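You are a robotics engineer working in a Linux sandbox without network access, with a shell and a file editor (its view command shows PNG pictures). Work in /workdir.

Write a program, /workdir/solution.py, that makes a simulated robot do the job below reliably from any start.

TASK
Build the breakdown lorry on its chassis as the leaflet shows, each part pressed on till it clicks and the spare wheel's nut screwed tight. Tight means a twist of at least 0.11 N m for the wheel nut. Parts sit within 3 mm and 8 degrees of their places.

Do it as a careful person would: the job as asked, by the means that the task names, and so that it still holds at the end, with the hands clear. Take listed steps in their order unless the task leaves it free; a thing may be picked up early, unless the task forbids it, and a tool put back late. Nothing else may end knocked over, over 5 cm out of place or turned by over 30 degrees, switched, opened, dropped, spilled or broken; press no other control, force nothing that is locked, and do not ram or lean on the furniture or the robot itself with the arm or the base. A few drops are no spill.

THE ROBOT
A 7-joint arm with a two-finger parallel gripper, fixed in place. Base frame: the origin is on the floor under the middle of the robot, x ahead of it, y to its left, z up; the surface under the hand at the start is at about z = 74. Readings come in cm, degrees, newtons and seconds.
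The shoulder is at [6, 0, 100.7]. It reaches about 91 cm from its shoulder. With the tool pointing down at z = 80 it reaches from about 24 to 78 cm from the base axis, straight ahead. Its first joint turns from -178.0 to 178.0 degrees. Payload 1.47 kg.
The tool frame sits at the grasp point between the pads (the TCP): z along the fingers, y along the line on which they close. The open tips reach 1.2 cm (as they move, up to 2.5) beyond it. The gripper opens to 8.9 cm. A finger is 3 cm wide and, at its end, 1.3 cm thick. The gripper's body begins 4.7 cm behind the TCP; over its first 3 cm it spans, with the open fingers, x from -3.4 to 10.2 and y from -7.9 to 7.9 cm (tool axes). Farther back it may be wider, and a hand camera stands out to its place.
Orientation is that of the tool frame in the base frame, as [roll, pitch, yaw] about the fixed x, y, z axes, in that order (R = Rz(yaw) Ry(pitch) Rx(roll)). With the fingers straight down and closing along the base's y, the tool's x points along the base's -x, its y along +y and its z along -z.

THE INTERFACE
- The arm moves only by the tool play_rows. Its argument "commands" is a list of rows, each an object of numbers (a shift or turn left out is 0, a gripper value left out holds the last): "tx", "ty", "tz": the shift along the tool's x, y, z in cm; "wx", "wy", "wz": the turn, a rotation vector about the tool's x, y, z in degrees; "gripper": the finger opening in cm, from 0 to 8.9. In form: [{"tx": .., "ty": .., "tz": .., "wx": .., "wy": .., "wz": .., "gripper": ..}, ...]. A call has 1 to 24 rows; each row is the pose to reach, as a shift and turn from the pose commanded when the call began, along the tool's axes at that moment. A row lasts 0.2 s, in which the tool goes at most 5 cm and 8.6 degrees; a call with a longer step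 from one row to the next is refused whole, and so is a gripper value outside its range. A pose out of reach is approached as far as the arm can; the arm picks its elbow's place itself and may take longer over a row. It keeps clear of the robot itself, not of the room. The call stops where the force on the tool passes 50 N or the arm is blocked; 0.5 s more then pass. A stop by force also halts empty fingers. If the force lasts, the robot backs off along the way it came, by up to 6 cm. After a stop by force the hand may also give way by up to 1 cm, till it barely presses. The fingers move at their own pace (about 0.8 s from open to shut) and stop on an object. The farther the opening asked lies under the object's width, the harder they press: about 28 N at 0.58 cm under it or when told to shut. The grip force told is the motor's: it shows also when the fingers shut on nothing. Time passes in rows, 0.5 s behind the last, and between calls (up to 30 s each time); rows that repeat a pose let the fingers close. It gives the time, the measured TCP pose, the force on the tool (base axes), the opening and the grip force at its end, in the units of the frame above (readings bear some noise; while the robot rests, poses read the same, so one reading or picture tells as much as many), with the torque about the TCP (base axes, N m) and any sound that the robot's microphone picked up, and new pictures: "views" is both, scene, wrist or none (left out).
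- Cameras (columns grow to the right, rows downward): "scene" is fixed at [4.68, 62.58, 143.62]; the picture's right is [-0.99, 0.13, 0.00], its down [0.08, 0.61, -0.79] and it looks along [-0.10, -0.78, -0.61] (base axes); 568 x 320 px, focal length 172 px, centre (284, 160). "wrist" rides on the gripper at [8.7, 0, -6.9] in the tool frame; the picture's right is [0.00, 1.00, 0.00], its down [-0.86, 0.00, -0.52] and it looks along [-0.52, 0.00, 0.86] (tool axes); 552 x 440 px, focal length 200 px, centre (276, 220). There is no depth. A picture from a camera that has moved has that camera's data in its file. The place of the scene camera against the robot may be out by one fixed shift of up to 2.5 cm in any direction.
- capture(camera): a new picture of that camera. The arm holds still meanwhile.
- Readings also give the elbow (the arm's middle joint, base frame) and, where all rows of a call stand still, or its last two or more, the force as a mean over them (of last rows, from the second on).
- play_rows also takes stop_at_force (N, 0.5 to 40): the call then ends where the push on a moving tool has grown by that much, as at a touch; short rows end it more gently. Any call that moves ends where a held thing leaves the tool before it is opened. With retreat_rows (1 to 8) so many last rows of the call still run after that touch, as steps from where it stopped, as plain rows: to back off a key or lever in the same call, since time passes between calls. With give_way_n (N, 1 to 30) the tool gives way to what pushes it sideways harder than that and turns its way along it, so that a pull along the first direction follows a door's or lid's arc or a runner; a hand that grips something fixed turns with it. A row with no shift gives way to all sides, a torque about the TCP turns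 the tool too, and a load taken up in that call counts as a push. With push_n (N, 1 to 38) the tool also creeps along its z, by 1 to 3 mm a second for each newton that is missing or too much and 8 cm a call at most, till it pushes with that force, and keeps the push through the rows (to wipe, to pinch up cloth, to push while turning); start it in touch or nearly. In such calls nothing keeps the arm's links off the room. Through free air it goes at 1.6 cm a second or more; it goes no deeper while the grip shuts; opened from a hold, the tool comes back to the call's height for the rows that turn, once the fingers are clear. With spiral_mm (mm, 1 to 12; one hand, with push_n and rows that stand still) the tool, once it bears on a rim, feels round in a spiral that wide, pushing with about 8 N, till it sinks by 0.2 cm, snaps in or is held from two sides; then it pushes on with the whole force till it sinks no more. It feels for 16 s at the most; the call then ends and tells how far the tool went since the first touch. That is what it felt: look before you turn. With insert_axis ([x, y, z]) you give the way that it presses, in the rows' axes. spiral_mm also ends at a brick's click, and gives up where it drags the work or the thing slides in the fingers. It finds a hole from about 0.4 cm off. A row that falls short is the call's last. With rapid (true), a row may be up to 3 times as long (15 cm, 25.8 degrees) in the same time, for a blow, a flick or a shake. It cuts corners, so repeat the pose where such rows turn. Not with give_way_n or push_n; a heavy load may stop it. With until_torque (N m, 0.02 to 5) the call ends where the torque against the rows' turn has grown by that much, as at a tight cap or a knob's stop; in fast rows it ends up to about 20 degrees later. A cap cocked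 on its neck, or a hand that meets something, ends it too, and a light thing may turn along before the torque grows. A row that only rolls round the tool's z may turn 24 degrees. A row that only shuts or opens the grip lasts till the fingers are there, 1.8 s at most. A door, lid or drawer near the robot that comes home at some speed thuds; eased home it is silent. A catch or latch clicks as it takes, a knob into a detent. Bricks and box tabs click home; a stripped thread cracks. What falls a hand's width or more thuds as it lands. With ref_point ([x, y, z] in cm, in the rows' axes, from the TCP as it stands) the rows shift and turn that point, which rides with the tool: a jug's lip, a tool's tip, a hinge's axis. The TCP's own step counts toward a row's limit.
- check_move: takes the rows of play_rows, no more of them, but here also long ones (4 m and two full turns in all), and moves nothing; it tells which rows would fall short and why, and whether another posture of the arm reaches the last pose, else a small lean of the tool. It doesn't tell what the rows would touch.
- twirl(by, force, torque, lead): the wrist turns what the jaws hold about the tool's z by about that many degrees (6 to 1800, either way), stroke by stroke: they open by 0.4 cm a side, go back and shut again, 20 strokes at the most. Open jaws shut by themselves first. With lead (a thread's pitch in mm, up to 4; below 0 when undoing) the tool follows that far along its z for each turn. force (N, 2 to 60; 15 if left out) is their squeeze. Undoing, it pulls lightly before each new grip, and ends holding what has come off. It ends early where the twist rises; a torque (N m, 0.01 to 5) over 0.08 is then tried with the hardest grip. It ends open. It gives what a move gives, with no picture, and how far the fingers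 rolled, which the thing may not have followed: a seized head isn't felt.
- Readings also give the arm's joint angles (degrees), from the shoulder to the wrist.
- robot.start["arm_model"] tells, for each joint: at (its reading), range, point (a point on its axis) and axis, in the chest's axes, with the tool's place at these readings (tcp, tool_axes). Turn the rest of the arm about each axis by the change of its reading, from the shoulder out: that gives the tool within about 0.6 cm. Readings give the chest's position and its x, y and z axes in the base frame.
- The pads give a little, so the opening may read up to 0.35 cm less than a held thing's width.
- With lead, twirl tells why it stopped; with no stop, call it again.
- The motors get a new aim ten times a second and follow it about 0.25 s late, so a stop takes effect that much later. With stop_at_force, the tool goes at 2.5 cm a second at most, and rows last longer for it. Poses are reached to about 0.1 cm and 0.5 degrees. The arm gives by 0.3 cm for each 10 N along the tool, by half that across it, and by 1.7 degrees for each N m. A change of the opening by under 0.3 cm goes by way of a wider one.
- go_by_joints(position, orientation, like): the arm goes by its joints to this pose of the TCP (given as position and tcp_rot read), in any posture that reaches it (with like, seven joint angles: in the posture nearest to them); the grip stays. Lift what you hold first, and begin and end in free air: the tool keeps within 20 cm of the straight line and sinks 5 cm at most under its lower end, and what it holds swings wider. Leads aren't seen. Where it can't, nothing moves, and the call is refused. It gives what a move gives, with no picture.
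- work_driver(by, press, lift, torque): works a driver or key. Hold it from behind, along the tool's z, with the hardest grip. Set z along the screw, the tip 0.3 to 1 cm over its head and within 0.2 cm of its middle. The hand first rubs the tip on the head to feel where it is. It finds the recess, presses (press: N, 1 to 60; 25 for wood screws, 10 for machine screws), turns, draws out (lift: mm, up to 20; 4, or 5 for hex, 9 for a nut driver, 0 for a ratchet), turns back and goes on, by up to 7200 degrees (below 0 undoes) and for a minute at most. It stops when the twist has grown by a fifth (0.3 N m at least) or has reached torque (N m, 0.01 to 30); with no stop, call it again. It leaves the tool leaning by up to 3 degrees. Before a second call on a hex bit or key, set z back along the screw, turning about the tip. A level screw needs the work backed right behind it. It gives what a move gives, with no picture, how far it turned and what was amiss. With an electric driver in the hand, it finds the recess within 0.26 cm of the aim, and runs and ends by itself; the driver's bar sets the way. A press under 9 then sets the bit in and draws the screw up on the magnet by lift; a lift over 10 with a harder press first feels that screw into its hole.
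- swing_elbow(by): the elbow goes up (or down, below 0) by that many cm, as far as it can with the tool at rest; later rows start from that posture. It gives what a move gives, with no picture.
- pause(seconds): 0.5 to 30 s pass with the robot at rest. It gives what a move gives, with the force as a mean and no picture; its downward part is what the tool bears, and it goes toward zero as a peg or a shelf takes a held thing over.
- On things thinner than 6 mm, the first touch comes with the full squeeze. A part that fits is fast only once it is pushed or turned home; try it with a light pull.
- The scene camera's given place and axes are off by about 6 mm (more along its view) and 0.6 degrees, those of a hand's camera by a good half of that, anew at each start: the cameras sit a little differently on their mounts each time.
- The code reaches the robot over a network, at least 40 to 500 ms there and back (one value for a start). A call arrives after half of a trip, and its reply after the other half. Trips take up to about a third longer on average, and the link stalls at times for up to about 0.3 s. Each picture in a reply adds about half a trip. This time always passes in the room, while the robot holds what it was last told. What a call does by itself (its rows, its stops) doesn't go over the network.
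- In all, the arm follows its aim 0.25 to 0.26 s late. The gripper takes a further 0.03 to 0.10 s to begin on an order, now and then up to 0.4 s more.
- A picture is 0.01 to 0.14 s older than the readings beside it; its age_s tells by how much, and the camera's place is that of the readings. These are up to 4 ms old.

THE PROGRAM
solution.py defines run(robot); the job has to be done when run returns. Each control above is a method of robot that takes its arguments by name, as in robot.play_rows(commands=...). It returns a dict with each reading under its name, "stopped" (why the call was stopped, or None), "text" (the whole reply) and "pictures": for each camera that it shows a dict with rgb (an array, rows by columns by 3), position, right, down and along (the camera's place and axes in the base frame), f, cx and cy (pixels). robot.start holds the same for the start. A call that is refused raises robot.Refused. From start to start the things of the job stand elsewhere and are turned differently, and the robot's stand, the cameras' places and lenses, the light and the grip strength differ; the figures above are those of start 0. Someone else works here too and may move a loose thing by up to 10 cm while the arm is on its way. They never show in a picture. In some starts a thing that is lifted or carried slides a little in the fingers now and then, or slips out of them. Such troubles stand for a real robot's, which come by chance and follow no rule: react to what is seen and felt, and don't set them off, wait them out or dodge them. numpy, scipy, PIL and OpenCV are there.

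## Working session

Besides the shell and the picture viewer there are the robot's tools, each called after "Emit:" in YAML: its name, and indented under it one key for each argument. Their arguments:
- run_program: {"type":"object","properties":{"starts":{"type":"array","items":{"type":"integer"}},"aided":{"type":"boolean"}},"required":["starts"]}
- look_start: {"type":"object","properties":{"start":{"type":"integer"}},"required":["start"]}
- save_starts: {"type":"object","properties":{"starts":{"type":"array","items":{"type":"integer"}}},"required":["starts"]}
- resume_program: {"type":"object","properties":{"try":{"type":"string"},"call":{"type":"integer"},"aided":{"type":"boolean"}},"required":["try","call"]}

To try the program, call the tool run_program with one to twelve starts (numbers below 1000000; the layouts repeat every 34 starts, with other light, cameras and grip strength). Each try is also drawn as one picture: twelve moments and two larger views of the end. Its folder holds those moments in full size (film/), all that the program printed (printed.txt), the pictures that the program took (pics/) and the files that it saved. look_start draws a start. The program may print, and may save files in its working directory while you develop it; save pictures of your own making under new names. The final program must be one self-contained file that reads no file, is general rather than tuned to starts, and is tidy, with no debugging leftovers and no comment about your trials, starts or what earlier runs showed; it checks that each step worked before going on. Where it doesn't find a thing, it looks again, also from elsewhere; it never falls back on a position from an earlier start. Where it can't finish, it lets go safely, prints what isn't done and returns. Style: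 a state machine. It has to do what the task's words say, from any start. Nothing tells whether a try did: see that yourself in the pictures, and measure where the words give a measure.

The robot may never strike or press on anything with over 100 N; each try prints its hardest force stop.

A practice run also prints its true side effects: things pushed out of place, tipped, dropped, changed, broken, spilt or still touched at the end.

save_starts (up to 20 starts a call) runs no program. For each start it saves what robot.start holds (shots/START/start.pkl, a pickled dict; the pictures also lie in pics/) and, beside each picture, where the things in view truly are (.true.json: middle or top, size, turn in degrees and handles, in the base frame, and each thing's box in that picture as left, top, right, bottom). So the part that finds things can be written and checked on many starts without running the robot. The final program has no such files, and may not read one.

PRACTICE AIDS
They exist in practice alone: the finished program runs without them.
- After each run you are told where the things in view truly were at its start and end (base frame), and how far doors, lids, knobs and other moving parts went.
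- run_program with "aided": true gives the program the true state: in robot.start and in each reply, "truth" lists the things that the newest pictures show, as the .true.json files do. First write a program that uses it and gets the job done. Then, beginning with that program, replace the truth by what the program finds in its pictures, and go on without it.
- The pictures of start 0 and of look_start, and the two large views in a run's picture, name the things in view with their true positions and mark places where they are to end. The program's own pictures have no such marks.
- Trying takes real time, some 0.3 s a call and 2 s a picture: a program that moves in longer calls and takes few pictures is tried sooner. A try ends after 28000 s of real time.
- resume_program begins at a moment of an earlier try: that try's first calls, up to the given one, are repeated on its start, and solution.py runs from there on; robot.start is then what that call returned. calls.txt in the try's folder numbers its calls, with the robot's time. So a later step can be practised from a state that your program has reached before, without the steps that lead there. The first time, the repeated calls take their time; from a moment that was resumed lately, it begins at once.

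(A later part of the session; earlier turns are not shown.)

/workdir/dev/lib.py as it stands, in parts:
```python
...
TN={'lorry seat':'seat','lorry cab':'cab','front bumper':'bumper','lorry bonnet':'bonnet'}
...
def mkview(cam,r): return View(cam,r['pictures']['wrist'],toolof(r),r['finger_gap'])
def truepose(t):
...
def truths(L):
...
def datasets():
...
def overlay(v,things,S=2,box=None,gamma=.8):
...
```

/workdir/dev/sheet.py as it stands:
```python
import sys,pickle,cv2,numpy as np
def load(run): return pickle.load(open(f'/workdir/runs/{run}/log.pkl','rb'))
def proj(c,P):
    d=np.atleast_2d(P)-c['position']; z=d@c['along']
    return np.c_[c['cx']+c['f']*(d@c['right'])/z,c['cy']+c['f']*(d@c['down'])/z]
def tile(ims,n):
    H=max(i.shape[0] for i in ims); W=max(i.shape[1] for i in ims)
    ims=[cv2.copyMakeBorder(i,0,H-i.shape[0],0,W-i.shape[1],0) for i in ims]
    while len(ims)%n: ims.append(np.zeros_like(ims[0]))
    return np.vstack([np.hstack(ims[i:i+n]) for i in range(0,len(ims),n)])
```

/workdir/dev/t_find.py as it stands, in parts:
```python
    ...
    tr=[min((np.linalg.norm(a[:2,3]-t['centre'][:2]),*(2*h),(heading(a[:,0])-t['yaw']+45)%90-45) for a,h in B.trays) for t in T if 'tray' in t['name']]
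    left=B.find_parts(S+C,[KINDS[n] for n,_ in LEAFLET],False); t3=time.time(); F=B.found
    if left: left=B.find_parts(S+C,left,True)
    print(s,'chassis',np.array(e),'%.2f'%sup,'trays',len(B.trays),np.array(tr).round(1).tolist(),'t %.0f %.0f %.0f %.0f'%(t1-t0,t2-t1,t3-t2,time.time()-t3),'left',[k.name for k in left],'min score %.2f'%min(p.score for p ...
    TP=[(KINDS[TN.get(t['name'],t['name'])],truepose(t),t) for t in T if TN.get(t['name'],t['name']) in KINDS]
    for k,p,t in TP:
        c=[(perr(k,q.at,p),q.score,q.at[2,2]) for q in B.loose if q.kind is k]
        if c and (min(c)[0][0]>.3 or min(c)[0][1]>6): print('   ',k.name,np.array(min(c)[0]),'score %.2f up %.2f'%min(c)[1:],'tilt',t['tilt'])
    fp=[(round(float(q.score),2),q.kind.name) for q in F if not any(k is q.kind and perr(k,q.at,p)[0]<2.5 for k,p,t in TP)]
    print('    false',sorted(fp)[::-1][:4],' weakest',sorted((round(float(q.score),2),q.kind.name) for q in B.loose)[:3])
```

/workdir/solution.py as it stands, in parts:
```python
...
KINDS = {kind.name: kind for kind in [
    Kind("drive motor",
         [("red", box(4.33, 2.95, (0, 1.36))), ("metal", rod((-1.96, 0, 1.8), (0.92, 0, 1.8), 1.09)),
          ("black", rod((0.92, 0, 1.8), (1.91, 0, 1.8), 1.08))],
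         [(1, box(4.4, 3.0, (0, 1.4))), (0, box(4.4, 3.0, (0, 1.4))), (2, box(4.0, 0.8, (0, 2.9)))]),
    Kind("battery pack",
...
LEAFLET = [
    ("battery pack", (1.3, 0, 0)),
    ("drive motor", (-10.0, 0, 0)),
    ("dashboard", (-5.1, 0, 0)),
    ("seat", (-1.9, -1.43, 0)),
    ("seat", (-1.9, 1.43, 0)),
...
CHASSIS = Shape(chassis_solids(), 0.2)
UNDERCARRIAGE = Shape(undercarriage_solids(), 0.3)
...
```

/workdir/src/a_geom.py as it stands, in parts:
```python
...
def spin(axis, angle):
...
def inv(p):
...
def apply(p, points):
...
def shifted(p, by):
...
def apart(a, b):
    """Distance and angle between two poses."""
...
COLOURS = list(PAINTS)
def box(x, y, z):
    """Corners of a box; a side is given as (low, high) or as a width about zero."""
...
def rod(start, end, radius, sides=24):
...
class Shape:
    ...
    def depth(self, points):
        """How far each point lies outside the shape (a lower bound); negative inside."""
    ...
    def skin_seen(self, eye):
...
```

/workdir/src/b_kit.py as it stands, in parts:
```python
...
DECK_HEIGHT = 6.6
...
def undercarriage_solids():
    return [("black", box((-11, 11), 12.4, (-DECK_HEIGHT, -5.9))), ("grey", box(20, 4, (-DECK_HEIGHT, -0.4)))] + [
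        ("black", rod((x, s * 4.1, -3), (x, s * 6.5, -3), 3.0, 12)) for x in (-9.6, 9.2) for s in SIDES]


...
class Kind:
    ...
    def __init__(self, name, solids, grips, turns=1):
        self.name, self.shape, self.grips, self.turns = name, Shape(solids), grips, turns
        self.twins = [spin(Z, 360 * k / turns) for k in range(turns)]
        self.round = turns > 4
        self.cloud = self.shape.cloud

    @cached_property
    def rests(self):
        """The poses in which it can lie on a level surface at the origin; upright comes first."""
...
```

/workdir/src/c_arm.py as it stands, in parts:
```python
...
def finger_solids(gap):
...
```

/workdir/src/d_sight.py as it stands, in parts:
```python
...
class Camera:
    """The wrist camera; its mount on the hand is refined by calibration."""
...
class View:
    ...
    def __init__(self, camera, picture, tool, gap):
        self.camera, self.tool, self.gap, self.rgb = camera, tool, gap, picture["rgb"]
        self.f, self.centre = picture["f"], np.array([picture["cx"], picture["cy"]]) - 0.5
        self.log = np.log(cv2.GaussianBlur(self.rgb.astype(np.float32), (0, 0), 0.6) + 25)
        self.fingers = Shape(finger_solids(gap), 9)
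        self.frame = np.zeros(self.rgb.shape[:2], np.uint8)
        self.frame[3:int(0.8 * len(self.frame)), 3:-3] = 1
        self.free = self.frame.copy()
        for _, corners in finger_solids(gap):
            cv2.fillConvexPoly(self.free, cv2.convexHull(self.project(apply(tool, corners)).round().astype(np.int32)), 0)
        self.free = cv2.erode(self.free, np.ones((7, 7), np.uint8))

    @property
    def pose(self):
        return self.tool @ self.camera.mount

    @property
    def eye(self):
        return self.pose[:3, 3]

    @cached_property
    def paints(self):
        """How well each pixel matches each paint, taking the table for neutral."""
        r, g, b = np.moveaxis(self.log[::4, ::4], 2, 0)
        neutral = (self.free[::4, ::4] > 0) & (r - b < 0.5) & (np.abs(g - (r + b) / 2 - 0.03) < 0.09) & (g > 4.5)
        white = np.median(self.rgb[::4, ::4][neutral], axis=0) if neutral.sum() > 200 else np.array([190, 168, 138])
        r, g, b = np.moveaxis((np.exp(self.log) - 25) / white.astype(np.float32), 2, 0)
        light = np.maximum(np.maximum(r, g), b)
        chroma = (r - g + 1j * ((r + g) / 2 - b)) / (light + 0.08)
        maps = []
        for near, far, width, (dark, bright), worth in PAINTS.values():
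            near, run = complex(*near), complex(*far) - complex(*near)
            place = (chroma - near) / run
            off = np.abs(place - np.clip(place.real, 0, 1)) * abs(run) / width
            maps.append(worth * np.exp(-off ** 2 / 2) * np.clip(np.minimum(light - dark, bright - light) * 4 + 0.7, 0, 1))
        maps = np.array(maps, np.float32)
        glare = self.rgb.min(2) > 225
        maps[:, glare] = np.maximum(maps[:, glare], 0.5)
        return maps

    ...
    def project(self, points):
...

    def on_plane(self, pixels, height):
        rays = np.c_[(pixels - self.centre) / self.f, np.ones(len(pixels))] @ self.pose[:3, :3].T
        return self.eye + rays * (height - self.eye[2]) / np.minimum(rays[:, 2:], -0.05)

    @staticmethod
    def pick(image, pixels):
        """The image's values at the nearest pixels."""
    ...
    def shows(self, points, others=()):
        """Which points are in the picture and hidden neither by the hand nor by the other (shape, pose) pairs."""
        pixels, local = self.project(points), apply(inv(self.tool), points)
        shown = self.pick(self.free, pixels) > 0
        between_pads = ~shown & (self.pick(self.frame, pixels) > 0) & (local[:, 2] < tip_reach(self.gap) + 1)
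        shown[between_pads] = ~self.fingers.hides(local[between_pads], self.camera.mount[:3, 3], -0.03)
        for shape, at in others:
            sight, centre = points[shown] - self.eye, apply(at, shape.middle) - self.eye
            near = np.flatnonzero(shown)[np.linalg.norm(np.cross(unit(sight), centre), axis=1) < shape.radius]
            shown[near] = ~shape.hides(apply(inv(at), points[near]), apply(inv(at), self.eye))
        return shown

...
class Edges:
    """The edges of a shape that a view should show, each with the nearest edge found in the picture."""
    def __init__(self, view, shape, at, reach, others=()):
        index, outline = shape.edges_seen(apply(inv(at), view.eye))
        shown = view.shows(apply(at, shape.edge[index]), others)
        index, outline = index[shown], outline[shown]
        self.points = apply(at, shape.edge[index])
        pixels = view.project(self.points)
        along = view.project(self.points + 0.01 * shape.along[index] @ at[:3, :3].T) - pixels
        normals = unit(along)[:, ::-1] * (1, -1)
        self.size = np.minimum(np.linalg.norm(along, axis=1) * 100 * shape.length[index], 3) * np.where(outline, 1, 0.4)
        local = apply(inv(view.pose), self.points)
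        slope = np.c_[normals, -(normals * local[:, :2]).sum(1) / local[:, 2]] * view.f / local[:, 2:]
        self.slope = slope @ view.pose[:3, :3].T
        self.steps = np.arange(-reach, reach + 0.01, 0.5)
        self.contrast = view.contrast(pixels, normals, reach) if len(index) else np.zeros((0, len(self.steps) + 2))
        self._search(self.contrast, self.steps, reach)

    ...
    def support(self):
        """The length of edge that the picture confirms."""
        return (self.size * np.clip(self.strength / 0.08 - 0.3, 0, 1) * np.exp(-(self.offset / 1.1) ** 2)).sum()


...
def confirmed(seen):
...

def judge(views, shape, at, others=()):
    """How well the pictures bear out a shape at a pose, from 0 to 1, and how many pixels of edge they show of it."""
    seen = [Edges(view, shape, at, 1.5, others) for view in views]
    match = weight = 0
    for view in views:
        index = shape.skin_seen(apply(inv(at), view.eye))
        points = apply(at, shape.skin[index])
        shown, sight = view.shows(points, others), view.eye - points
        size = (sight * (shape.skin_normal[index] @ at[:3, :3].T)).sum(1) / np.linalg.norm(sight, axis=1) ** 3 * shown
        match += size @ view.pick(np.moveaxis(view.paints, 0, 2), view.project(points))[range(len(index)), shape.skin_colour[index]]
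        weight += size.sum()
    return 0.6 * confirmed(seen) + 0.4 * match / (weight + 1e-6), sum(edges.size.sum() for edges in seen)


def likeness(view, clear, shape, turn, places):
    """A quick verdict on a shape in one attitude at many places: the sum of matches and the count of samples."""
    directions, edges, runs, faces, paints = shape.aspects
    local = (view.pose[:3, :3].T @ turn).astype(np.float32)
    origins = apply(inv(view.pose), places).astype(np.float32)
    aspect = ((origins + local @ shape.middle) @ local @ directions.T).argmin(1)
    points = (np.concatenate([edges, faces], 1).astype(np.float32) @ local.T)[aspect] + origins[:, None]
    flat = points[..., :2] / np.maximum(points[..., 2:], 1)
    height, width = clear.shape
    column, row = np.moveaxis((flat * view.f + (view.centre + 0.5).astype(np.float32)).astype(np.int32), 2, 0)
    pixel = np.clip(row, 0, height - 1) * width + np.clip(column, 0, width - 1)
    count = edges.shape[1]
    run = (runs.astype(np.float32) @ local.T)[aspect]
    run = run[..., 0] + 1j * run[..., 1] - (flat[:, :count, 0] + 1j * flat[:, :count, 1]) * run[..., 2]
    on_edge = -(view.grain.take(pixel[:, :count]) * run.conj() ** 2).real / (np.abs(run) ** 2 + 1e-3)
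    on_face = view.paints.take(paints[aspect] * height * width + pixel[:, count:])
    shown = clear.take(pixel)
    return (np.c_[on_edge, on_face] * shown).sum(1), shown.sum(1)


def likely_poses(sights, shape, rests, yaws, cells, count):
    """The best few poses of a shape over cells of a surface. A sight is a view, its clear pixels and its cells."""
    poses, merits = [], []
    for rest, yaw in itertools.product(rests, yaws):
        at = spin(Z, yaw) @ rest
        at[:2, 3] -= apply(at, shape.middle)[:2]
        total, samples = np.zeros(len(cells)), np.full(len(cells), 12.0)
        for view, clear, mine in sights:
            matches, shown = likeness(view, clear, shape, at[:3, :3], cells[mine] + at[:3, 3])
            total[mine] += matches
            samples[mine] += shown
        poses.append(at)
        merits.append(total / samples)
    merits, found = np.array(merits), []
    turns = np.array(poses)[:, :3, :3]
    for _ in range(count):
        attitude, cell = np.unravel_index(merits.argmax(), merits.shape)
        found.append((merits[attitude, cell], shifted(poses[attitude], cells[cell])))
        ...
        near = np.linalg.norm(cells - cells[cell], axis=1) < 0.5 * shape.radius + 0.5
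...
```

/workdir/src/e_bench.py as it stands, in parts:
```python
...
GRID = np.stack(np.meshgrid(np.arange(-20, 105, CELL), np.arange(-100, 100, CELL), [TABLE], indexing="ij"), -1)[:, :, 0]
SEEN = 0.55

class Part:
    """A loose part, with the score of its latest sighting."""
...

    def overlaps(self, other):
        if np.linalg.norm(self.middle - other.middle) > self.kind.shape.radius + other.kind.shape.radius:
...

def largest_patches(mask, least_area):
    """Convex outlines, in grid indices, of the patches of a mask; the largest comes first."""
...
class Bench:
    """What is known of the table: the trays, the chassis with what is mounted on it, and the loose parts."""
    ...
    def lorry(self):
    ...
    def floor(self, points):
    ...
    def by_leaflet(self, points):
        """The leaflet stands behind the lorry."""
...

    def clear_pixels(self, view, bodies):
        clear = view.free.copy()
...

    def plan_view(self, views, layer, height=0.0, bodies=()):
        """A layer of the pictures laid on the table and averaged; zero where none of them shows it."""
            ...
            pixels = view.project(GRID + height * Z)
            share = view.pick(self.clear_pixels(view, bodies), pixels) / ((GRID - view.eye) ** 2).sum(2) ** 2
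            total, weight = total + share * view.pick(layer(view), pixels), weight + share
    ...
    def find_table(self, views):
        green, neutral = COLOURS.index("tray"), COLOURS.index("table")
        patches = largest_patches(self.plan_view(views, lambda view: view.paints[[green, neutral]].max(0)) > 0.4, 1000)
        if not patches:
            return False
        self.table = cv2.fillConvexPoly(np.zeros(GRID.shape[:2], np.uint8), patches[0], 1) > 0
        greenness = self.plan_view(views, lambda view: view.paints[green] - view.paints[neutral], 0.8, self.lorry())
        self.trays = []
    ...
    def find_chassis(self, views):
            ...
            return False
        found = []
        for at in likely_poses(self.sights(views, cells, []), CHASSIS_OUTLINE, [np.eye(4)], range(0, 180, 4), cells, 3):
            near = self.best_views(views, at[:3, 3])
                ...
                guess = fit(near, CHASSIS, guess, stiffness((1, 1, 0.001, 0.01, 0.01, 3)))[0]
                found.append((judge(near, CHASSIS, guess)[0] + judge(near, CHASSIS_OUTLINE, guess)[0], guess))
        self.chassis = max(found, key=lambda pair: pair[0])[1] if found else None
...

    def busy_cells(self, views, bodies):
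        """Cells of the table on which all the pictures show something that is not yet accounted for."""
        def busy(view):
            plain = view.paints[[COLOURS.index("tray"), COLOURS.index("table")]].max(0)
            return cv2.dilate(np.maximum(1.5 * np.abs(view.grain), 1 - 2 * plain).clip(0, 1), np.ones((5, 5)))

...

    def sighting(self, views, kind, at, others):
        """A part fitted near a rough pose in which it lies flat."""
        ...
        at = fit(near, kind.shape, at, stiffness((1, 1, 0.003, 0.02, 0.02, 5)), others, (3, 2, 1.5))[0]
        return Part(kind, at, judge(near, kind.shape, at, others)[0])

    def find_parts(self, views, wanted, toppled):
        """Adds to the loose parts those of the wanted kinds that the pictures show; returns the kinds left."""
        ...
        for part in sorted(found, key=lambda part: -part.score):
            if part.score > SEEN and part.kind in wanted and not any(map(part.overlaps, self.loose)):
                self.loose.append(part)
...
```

```bash
cd /workdir; python - <<'E'
s=open('src/d_sight.py').read()
i=s.index('def judge('); j=s.index('def likeness(')
s=s[:i]+'''def painted(views, shape, at, others):
    """How well the faces of a shape have their colours in the pictures."""
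    match = weight = 0
    for view in views:
        index = shape.skin_seen(apply(inv(at), view.eye))
        points = apply(at, shape.skin[index])
        sight = view.eye - points
        size = (sight * (shape.skin_normal[index] @ at[:3, :3].T)).sum(1) / np.linalg.norm(sight, axis=1) ** 3
        size *= view.shows(points, others)
        colours = view.pick(np.moveaxis(view.paints, 0, 2), view.project(points))
        match, weight = match + size @ colours[range(len(index)), shape.skin_colour[index]], weight + size.sum()
    return match / (weight + 1e-6)


def stands_out(views, shape, at):
    """How much of the band round a shape's outline is bare table or tray."""
    bare = []
    for view in views:
        outline = view.cover([(shape, at)])
        band = (cv2.dilate(outline, np.ones((9, 9))) > cv2.dilate(outline, np.ones((5, 5)))) & (view.free > 0)
        bare.append(view.bare[band])
    return np.concatenate(bare + [[0]]).mean()


def judge(views, shape, at, others=()):
    """How well the pictures bear out a shape at a pose, from 0 to 1."""
    return confirmed([Edges(view, shape, at, 1.5, others) for view in views]), painted(views, shape, at, others), stands_out(views, shape, at)


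'''+s[j:]
s=s.replace('''    @cached_property
    def grain(self):''','''    @cached_property
    def bare(self):
        return self.paints[[COLOURS.index("tray"), COLOURS.index("table")]].max(0)

    @cached_property
    def grain(self):''')
s=s.replace('''    def on_plane(self, pixels, height):
        rays = np.c_[(pixels - self.centre) / self.f, np.ones(len(pixels))] @ self.pose[:3, :3].T
        return self.eye + rays * (height - self.eye[2]) / np.minimum(rays[:, 2:], -0.05)
''','''    def cover(self, bodies):
        """The mask of the pixels that some (shape, pose) pairs cover."""
        mask = np.zeros_like(self.frame)
        for shape, at in bodies:
            for corners in shape.solids:
                cv2.fillConvexPoly(mask, cv2.convexHull(self.project(apply(at, corners)).round().astype(np.int32)), 1)
        return mask
''')
s=s.replace('''        self.free = self.frame.copy()
        for _, corners in finger_solids(gap):
            cv2.fillConvexPoly(self.free, cv2.convexHull(self.project(apply(tool, corners)).round().astype(np.int32)), 0)
        self.free = cv2.erode(self.free, np.ones((7, 7), np.uint8))
''','''        self.free = self.frame > cv2.dilate(self.cover([(self.fingers, tool)]), np.ones((7, 7)))
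''')
s=s.replace("(self.free[::4, ::4] > 0)","self.free[::4, ::4]").replace("& (view.free > 0)","& view.free").replace("shown = self.pick(self.free, pixels) > 0","shown = self.pick(self.free, pixels)")
s=s.replace('''        self.steps = np.arange(-reach''','''        self.aligned = (view.pick(view.grain, pixels) * (normals @ (1, -1j)) ** 2)
        self.steps = np.arange(-reach''')
s=s.replace('''        return (self.size * np.clip(self.strength / 0.08 - 0.3, 0, 1) * np.exp(-(self.offset / 1.1) ** 2)).sum()''','''        aligned = np.clip(self.aligned.real / (np.abs(self.aligned) + 1e-3) * 1.5 - 0.3, 0, 1)
        return self.size @ (aligned * np.clip(self.strength / 0.08 - 0.3, 0, 1) * np.exp(-(self.offset / 1.1) ** 2))''')
open('src/d_sight.py','w').write(s)
s=open('src/e_bench.py').read()
i=s.index('    def clear_pixels'); j=s.index('    def plan_view')
s=s[:i]+s[j:]
s=s.replace('self.clear_pixels(view, bodies)','view.free > view.cover(bodies)')
s=s.replace('lambda view: view.paints[[green, neutral]].max(0)','lambda view: view.bare')
s=s.replace('''            plain = view.paints[[COLOURS.index("tray"), COLOURS.index("table")]].max(0)
''','').replace('1 - 2 * plain','1 - 2 * view.bare')
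s=s.replace('judge(near, CHASSIS, guess)[0] + judge(near, CHASSIS_OUTLINE, guess)[0]','judge(near, CHASSIS, guess)[0] + sum(judge(near, CHASSIS_OUTLINE, guess)[:2])')
s=s.replace('''        return Part(kind, at, judge(near, kind.shape, at, others)[0])''','''        j=judge(near, kind.shape, at, others); p=Part(kind, at, j[0]**.5*j[1]**.3*j[2]**.2); p.j=j
        return p''')
open('src/e_bench.py','w').write(s)
E
cat > dev/t_find2.py <<'E'
from lib import *
import cProfile,pstats
M=pickle.load(open('/workdir/dev/mounts.pkl','rb')); rows=[]
def perr(k,a,b):
    e=[(np.linalg.norm(apply(a,k.shape.middle)-apply(b,k.shape.middle)),0 if k.round and a[2,2]>.9 else apart(a@t,b)[1]) for t in k.twins]; return min(e,key=lambda e:e[1])
pr=cProfile.Profile()
for s,L in datasets():
    cam=Camera(); B=Bench(); cam.mount,B.chassis=M[s]; S=[mkview(cam,r) for t,r in L if t!='start']; T=truths(L)
    B.find_table(S[:9]); pr.enable(); B.find_parts(S,[KINDS[n] for n,_ in LEAFLET],False); pr.disable()
    TP=[(KINDS[TN.get(t['name'],t['name'])],truepose(t),t) for t in T if TN.get(t['name'],t['name']) in KINDS]
    for q in B.found:
        if not hasattr(q,'j'): continue
        e=min((perr(k,q.at,p) for k,p,t in TP if k is q.kind))
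        near=min((np.linalg.norm(np.array(t['centre'])-q.middle),k.name) for k,p,t in TP)
        rows.append((s,q.kind.name,e,q.j,near,q.middle))
pickle.dump(rows,open('/workdir/dev/rows.pkl','wb'))
pstats.Stats(pr).sort_stats('tottime').print_stats(12)
E
cat > dev/t_rows.py <<'E'
from lib import *
rows=pickle.load(open('/workdir/dev/rows.pkl','rb'))
sc=lambda j:j[0]**.5*j[1]**.3*j[2]**.2
for n in KINDS:
    best={}
    for r in rows:
        if r[1]==n and r[2][0]<.35 and r[2][1]<12:
            k=(r[0],round(r[5][1]/3),round(r[5][0]/3)); best[k]=max(best.get(k,(0,)),(sc(r[3]),*r[3]))
    t=np.array(sorted(best.values())); f=sorted([r for r in rows if r[1]==n and r[2][0]>3.5],key=lambda r:-sc(r[3]))[:3]
    print(n.ljust(13),len(t),'worst',t[0],'med',np.median(t,0),' F:',' '.join('%s %s'%(np.array([sc(r[3]),*r[3]]),r[4][1][:8] if r[4][0]<4 else '-') for r in f[:2]))
E
OPENBLAS_NUM_THREADS=1 python dev/t_find2.py | cut -c1-150 | tail -22; python dev/t_rows.py
```

```text
         12787699 function calls (12787628 primitive calls) in 231.307 seconds

   Ordered by: internal time
   List reduced from 238 to 12 due to restriction <12>

   ncalls  tottime  percall  cumtime  percall filename:lineno(function)
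    43921  105.199    0.002  159.306    0.004 /workdir/src/d_sight.py:249(likeness)
   131763   24.568    0.000   24.568    0.000 {method 'take' of 'numpy.ndarray' objects}
   297846   13.993    0.000   13.993    0.000 {method 'reduce' of 'numpy.ufunc' objects}
    59724    8.944    0.000   17.690    0.000 /workdir/src/a_geom.py:189(hides)
    48093    7.813    0.000    7.813    0.000 {method 'reduceat' of 'numpy.ufunc' objects}
      169    3.758    0.022  163.835    0.969 /workdir/src/d_sight.py:269(likely_poses)
   523015    3.572    0.000    3.572    0.000 {method 'astype' of 'numpy.ndarray' objects}
     9254    3.430    0.000   12.026    0.001 /workdir/src/d_sight.py:99(contrast)
     9254    3.364    0.000    3.364    0.000 {remap}
   266712    3.288    0.000    3.288    0.000 /workdir/src/a_geom.py:39(apply)


drive motor   13 worst [0.55 0.6  0.47 0.53] med [0.6  0.6  0.55 0.93]  F: [0.5  0.45 0.42 0.87] crane po [0.5  0.49 0.34 0.91] crane po
battery pack  13 worst [0.57 0.58 0.48 0.69] med [0.72 0.69 0.64 0.98]  F: [0.49 0.37 0.61 0.73] - [0.49 0.48 0.38 0.74] -
dashboard     12 worst [0.54 0.51 0.49 0.74] med [0.7  0.61 0.74 0.95]  F: [0.63 0.51 0.77 0.79] - [0.59 0.45 0.83 0.69] -
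seat          26 worst [0.63 0.48 0.77 0.96] med [0.77 0.68 0.83 0.99]  F: 
cab           13 worst [0.61 0.5  0.61 0.96] med [0.77 0.73 0.76 0.94]  F: [0.49 0.36 0.57 0.87] bonnet [0.45 0.29 0.62 0.86] bonnet
bumper        12 worst [0.61 0.6  0.57 0.71] med [0.75 0.71 0.68 0.96]  F: [0.63 0.55 0.68 0.81] - [0.63 0.55 0.68 0.79] -
bonnet        13 worst [0.6  0.44 0.84 0.74] med [0.71 0.64 0.8  0.76]  F: [0.54 0.42 0.84 0.5 ] cab [0.53 0.41 0.84 0.51] cab
spare wheel   13 worst [0.58 0.44 0.71 0.86] med [0.64 0.5  0.71 0.94]  F: [0.55 0.42 0.69 0.75] - [0.48 0.27 0.93 0.76] -
wheel nut     13 worst [0.6  0.52 0.54 0.98] med [0.67 0.63 0.73 0.98]  F: [0.52 0.37 0.78 0.63] crane po [0.51 0.4  0.79 0.46] crane po
light bar     13 worst [0.42 0.34 0.34 0.96] med [0.64 0.62 0.61 0.98]  F: [0.51 0.54 0.31 0.97] bumper [0.51 0.46 0.39 0.97] bumper
exhaust stack 25 worst [0.48 0.44 0.45 0.63] med [0.59 0.53 0.52 0.84]  F: [0.38 0.24 0.48 0.91] dashboar [0.37 0.22 0.5  0.93] dashboar
crane post    13 worst [0.53 0.35 0.72 0.88] med [0.67 0.55 0.82 0.98]  F: [0.37 0.26 0.37 0.87] drive mo [0.36 0.24 0.37 0.85] drive mo
crane jib     13 worst [0.57 0.45 0.73 0.73] med [0.64 0.54 0.75 0.96]  F: [0.41 0.39 0.6  0.28] - [0.35 0.33 0.33 0.44] -
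```

```bash
cd /workdir; cat > dev/t_show.py <<'E'
from lib import *
rows=pickle.load(open('/workdir/dev/rows.pkl','rb')); M=pickle.load(open('/workdir/dev/fits.pkl','rb'))
sc=lambda j:j[0]**.5*j[1]**.3*j[2]**.2
f=sorted([r for r in rows if r[2][0]>3.5 and r[4][0]>4],key=lambda r:-sc(r[3]))[:14]
for r in f: print(r[0],r[1],'%.2f'%sc(r[3]),apply(inv(M[r[0]][1]),r[5]))
D=dict(datasets()); ims=[]
for s,i in((17,9),(17,10),(17,11),(17,12)):
    cam=Camera(); cam.mount,ch,fits=M[s]; v=[mkview(cam,r) for t,r in D[s] if t!='start'][i]
    ims.append(overlay(v,[(UNDERCARRIAGE,ch)],1.6,(0,0,552,350),.55))
cv2.imwrite('/workdir/dev/v.png',tile(ims,2))
E
python dev/t_show.py
```

```text
0 bumper 0.63 [ 4.69  5.63 -5.78]
6 dashboard 0.63 [11.88 -1.22 -4.66]
13 bumper 0.63 [ 2.38  5.64 -5.75]
16 dashboard 0.59 [12.37  0.86 -4.63]
14 bumper 0.58 [-30.88  35.33  -5.82]
12 bumper 0.58 [ 3.57  5.66 -5.78]
19 bumper 0.57 [32.34 41.59 -5.76]
27 bumper 0.56 [ 4.39  5.63 -5.8 ]
19 dashboard 0.55 [13.06 -1.42 -4.63]
6 spare wheel 0.55 [12.31 -1.06 -5.63]
28 bumper 0.55 [16.97 -8.34 -5.75]
17 bumper 0.54 [-25.12   8.75  -5.79]
9 bumper 0.53 [-16.91  -7.02  -5.75]
13 dashboard 0.52 [-11.6   -1.54  -4.62]
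```

View /workdir/dev/v.png

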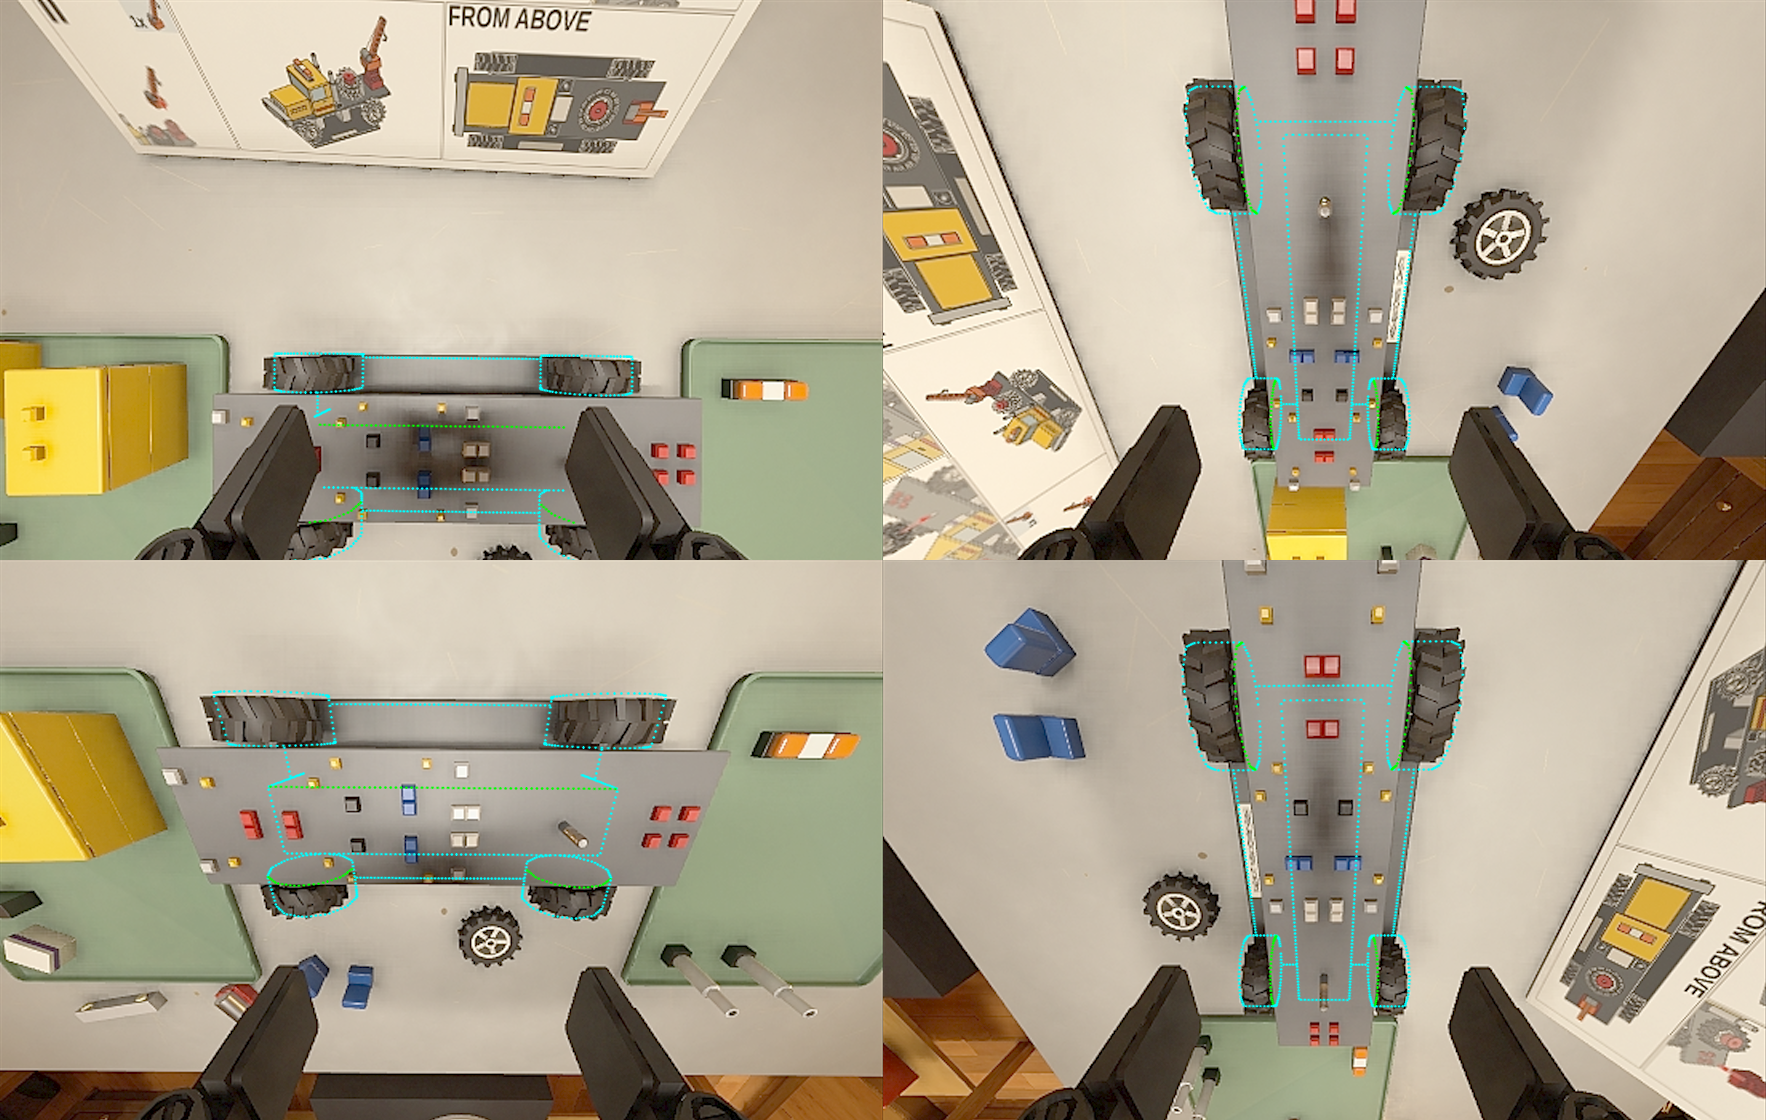

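```bash
cd /workdir; python - <<'E'
s=open('src/b_kit.py').read()
s=s.replace('rod((x, s * 4.1, -3), (x, s * 6.5, -3), 3.0, 12)) for x in (-9.6, 9.2)','rod((x, s * 4.1, -3.1), (x, s * 6.5, -3.1), 3.2, 16)) for x in (-9.6, 9.2)')
s=s.replace('box((-11, 11), 12.4, (-DECK_HEIGHT, -5.9))','box((-11.5, 11.5), 12.8, (-DECK_HEIGHT, -5.9))')
s=s.replace('''        self.cloud = self.shape.cloud
''','''        self.paint = np.bincount(self.shape.skin_colour, 1.1 + self.shape.skin_normal[:, 2]).argmax()
''')
open('src/b_kit.py','w').write(s)
s=open('src/e_bench.py').read()
i=s.index('    def overlaps'); j=s.index('def largest_patches')
s=s[:i].rstrip()+'''


def overlap(one, other):
    """Whether two (shape, pose) pairs claim the same room."""
    if np.linalg.norm(apply(one[1], one[0].middle) - apply(other[1], other[0].middle)) > one[0].radius + other[0].radius:
        return False
    return any((a.depth(apply(inv(at_a) @ at_b, b.cloud[::3])) < 0.05).mean() > 0.15
               for (a, at_a), (b, at_b) in ((one, other), (other, one)))


'''+s[j:]
s=s.replace("not any(map(part.overlaps, self.loose))","not any(overlap(part.body, body) for body in self.bodies())")
s=s.replace('''        self.table = cv2.fillConvexPoly(np.zeros(GRID.shape[:2], np.uint8), patches[0], 1) > 0
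''','''        top = cv2.fillConvexPoly(np.zeros(GRID.shape[:2], np.uint8), patches[0], 1)
        self.table = cv2.erode(top, np.ones((5, 5))) > 0
''')
i=s.index('    def busy_cells'); j=s.index('    def sighting')
s=s[:i]+'''    def busy(self, views, bodies):
        """The cells of the table on which all the pictures show something that is not yet accounted for."""
        def layer(view):
            return cv2.dilate(np.maximum(1.5 * np.abs(view.grain), 1 - 2 * view.bare).clip(0, 1), np.ones((5, 5)))

        under_lorry = (np.abs(apply(inv(self.chassis), GRID)[..., :2]) < (13, 6.8)).all(2)
        return (self.plan_view(views, layer, 1.0, bodies) > 0.6) & self.table & ~self.by_leaflet(GRID) & ~under_lorry

'''+s[j:]
i=s.index('    def find_parts')
s=s[:i]+'''    def candidates(self, views, kinds, toppled):
        """Sightings of the given kinds among what is not accounted for, upright only or lying anyhow."""
        bodies, found = self.bodies(), []
        busy = GRID[self.busy(views, bodies)]
        busy[:, 2] = self.floor(busy)
        sights = self.sights(views, busy, bodies)
        for kind in sorted(set(kinds), key=lambda kind: kind.name):
            tinted = np.zeros(len(busy))
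            for view, _, mine in sights:
                tinted[mine] += view.pick(cv2.dilate(view.paints[kind.paint], np.ones((9, 9))), view.project(busy[mine] + Z))
            keep = tinted > 0.4
            if not keep.any():
                continue
            kept = [(view, clear, (np.cumsum(keep) - 1)[mine[keep[mine]]]) for view, clear, mine in sights if keep[mine].any()]
            step = 10 if kind.shape.radius > 4 else 15
            attitudes = [spin(Z, yaw) @ rest for rest in (kind.rests if toppled else kind.rests[:1])
                         for yaw in range(0, 360 // kind.turns if abs(rest[2, 2]) > 0.99 else 360, step)]
            count = 3 + 2 * kinds.count(kind) + 3 * toppled
            found += [self.sighting(views, kind, at, bodies)
                      for at in likely_poses(kept, kind.shape, attitudes, busy[keep], count)]
        return found

    def find_parts(self, views, wanted):
        """Adds to the loose parts those of the wanted kinds that the pictures show."""
        wanted, found = list(wanted), []
        for toppled, least in ((False, SURE), (True, SEEN)):
            found += self.candidates(views, wanted, toppled) if wanted else []
            for part in sorted(found, key=lambda part: -part.score):
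                if part.score > least and part.kind in wanted and not any(overlap(part.body, b) for b in self.bodies()):
                    self.loose.append(part)
                    wanted.remove(part.kind)
        self.found = found
        return wanted
'''
s=s.replace("SEEN = 0.55","SEEN, SURE = 0.45, 0.56")
s=s.replace("CHASSIS_OUTLINE, [np.eye(4)], range(0, 180, 4), cells, 3)","CHASSIS_OUTLINE, attitudes, cells, 3)").replace('''        found = []
        for at in likely_poses(self.sights''','''        attitudes, found = [spin(Z, yaw) for yaw in range(0, 180, 4)], []
        for at in likely_poses(self.sights''')
s=s.replace('''        for toppled, least in''','''        for toppled, least in''')
open('src/e_bench.py','w').write(s)
s=open('src/d_sight.py').read()
s=s.replace("def likely_poses(sights, shape, rests, yaws, cells, count):","def likely_poses(sights, shape, attitudes, cells, count):")
s=s.replace('''    for rest, yaw in itertools.product(rests, yaws):
        at = spin(Z, yaw) @ rest
        at[:2, 3] -= apply(at, shape.middle)[:2]
''','''    for attitude in attitudes:
        at = shifted(attitude, apply(attitude, shape.middle) * (-1, -1, 0))
''')
open('src/d_sight.py','w').write(s)
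s=open('dev/t_find.py').read()
s=s.replace(",False); t3",")  ; t3").replace("    if left: left=B.find_parts(S+C,left,True)\n","")
s=s.replace("if not any(k is q.kind and perr(k,q.at,p)[0]<2.5 for k,p,t in TP)]","if not any(np.linalg.norm(q.middle-t['centre'])<3 for k,p,t in TP) and not any(overlap(q.body,b) for b in B.lorry())]")
s=s.replace("for k,p,t in TP:\n","for k,p,t in TP:\n        if sum(k is x[0] for x in TP)>2: continue\n")
s=s.replace("'trays',len(B.trays),np.array(tr).round(1).tolist()","'trays',len(B.trays),np.array(tr)[:,0]")
open('dev/t_find.py','w').write(s)
E
export OPENBLAS_NUM_THREADS=1; (python dev/t_find.py 0 6 9 12 13 14 16 > /tmp/a.txt &  python dev/t_find.py 17 19 22 25 27 28 > /tmp/b.txt; wait); cat /tmp/a.txt /tmp/b.txt
```

```text
0 chassis [0.1  0.13] 0.70 trays 2 [0.14 0.14] t 5 6 13 0 left [] min score 0.63
    false [(0.49, 'battery pack'), (0.47, 'battery pack'), (0.29, 'exhaust stack'), (0.26, 'crane jib')]  weakest [(0.63, 'drive motor'), (0.64, 'exhaust stack'), (0.64, 'spare wheel')]
6 chassis [0.54 0.34] 0.60 trays 2 [0.1 0.1] t 3 10 18 0 left [] min score 0.54
    bumper [  0.27 179.57] score 0.63 up 1.00 tilt 0
    exhaust stack [0.06 8.69] score 0.58 up 1.00 tilt 0
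    false [(0.52, 'bumper'), (0.51, 'bumper'), (0.46, 'dashboard'), (0.42, 'dashboard')]  weakest [(0.54, 'dashboard'), (0.55, 'exhaust stack'), (0.58, 'exhaust stack')]
9 chassis [0.2  0.05] 0.71 trays 2 [0.32 0.14] t 3 4 10 0 left [] min score 0.57
    false [(0.53, 'bumper'), (0.5, 'cab'), (0.48, 'bumper'), (0.45, 'bonnet')]  weakest [(0.57, 'drive motor'), (0.61, 'exhaust stack'), (0.62, 'exhaust stack')]
12 chassis [0.78 0.16] 0.66 trays 2 [0.32 0.14] t 3 5 13 0 left [] min score 0.59
    crane post [ 0.12 89.48] score 0.67 up 1.00 tilt 0
    light bar [ 0.14 90.  ] score 0.68 up -0.00 tilt 96
    false [(0.62, 'light bar'), (0.6, 'light bar'), (0.52, 'bumper'), (0.45, 'exhaust stack')]  weakest [(0.59, 'exhaust stack'), (0.6, 'exhaust stack'), (0.63, 'drive motor')]
13 chassis [0.13 0.32] 0.72 trays 2 [0.14 0.14] t 3 9 10 0 left [] min score 0.60
    bumper [  0.22 179.7 ] score 0.77 up 1.00 tilt 0
    false [(0.49, 'cab'), (0.46, 'bumper'), (0.44, 'bumper'), (0.42, 'bumper')]  weakest [(0.6, 'exhaust stack'), (0.6, 'exhaust stack'), (0.62, 'crane jib')]
14 chassis [0.36 0.02] 0.73 trays 2 [0.1 0.3] t 3 8 10 0 left [] min score 0.62
    false [(0.58, 'bumper'), (0.55, 'bumper'), (0.5, 'dashboard'), (0.5, 'bumper')]  weakest [(0.62, 'exhaust stack'), (0.63, 'drive motor'), (0.64, 'exhaust stack')]
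16 chassis [0.31 0.22] 0.58 trays 2 [0.1 0. ] t 3 6 9 0 left [] min score 0.57
    bumper [  0.23 179.93] score 0.67 up 1.00 tilt 0
    exhaust stack [0.05 9.2 ] score 0.57 up 1.00 tilt 0
    false [(0.47, 'battery pack'), (0.45, 'bumper'), (0.44, 'bumper'), (0.42, 'bumper')]  weakest [(0.57, 'exhaust stack'), (0.59, 'exhaust stack'), (0.59, 'spare wheel')]
17 chassis [0.35 0.11] 0.74 trays 2 [0.  0.1] t 4 6 14 0 left [] min score 0.65
    exhaust stack [0.02 7.89] score 0.66 up 1.00 tilt 0
    false [(0.56, 'bumper'), (0.54, 'bumper'), (0.45, 'bumper'), (0.43, 'battery pack')]  weakest [(0.65, 'dashboard'), (0.66, 'drive motor'), (0.66, 'exhaust stack')]
19 chassis [0.13 0.14] 0.67 trays 2 [0.14 0.14] t 3 10 17 0 left [] min score 0.55
    dashboard [ 0.44 73.59] score 0.67 up 0.28 tilt 75
    false [(0.56, 'bumper'), (0.52, 'bumper'), (0.52, 'bumper'), (0.45, 'battery pack')]  weakest [(0.55, 'drive motor'), (0.58, 'exhaust stack'), (0.61, 'exhaust stack')]
22 chassis [0.5  0.19] 0.59 trays 2 [0.1 0.1] t 3 4 13 0 left [] min score 0.53
    bumper [  0.23 179.47] score 0.73 up 1.00 tilt 0
    exhaust stack [0.07 8.45] score 0.53 up 1.00 tilt 0
    exhaust stack [0.07 6.17] score 0.55 up 1.00 tilt 0
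    crane post [ 0.17 84.69] score 0.55 up 1.00 tilt 0
    false [(0.47, 'bumper'), (0.45, 'exhaust stack'), (0.45, 'battery pack'), (0.42, 'bumper')]  weakest [(0.53, 'exhaust stack'), (0.55, 'crane post'), (0.55, 'exhaust stack')]
25 chassis [0.37 0.22] 0.63 trays 2 [0.  0.1] t 2 4 13 0 left ['light bar'] min score 0.51
    bumper [  0.24 179.43] score 0.75 up 1.00 tilt 0
    exhaust stack [0.06 9.68] score 0.51 up 1.00 tilt 0
    false [(0.48, 'exhaust stack'), (0.46, 'bumper'), (0.45, 'bumper'), (0.35, 'light bar')]  weakest [(0.51, 'exhaust stack'), (0.58, 'exhaust stack'), (0.61, 'drive motor')]
27 chassis [0.12 0.02] 0.58 trays 2 [0.14 0.1 ] t 3 9 16 0 left [] min score 0.52
    false [(0.5, 'bumper'), (0.47, 'dashboard'), (0.45, 'bumper'), (0.43, 'exhaust stack')]  weakest [(0.52, 'exhaust stack'), (0.54, 'dashboard'), (0.57, 'crane jib')]
28 chassis [0.21 0.06] 0.58 trays 2 [0.1  0.14] t 3 5 14 0 left [] min score 0.51
    bumper [  0.22 179.89] score 0.58 up 1.00 tilt 0
    exhaust stack [ 0.1 10.9] score 0.58 up 1.00 tilt 0
    false [(0.44, 'bumper'), (0.43, 'bumper'), (0.42, 'bumper'), (0.41, 'bumper')]  weakest [(0.51, 'exhaust stack'), (0.56, 'drive motor'), (0.57, 'battery pack')]
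```

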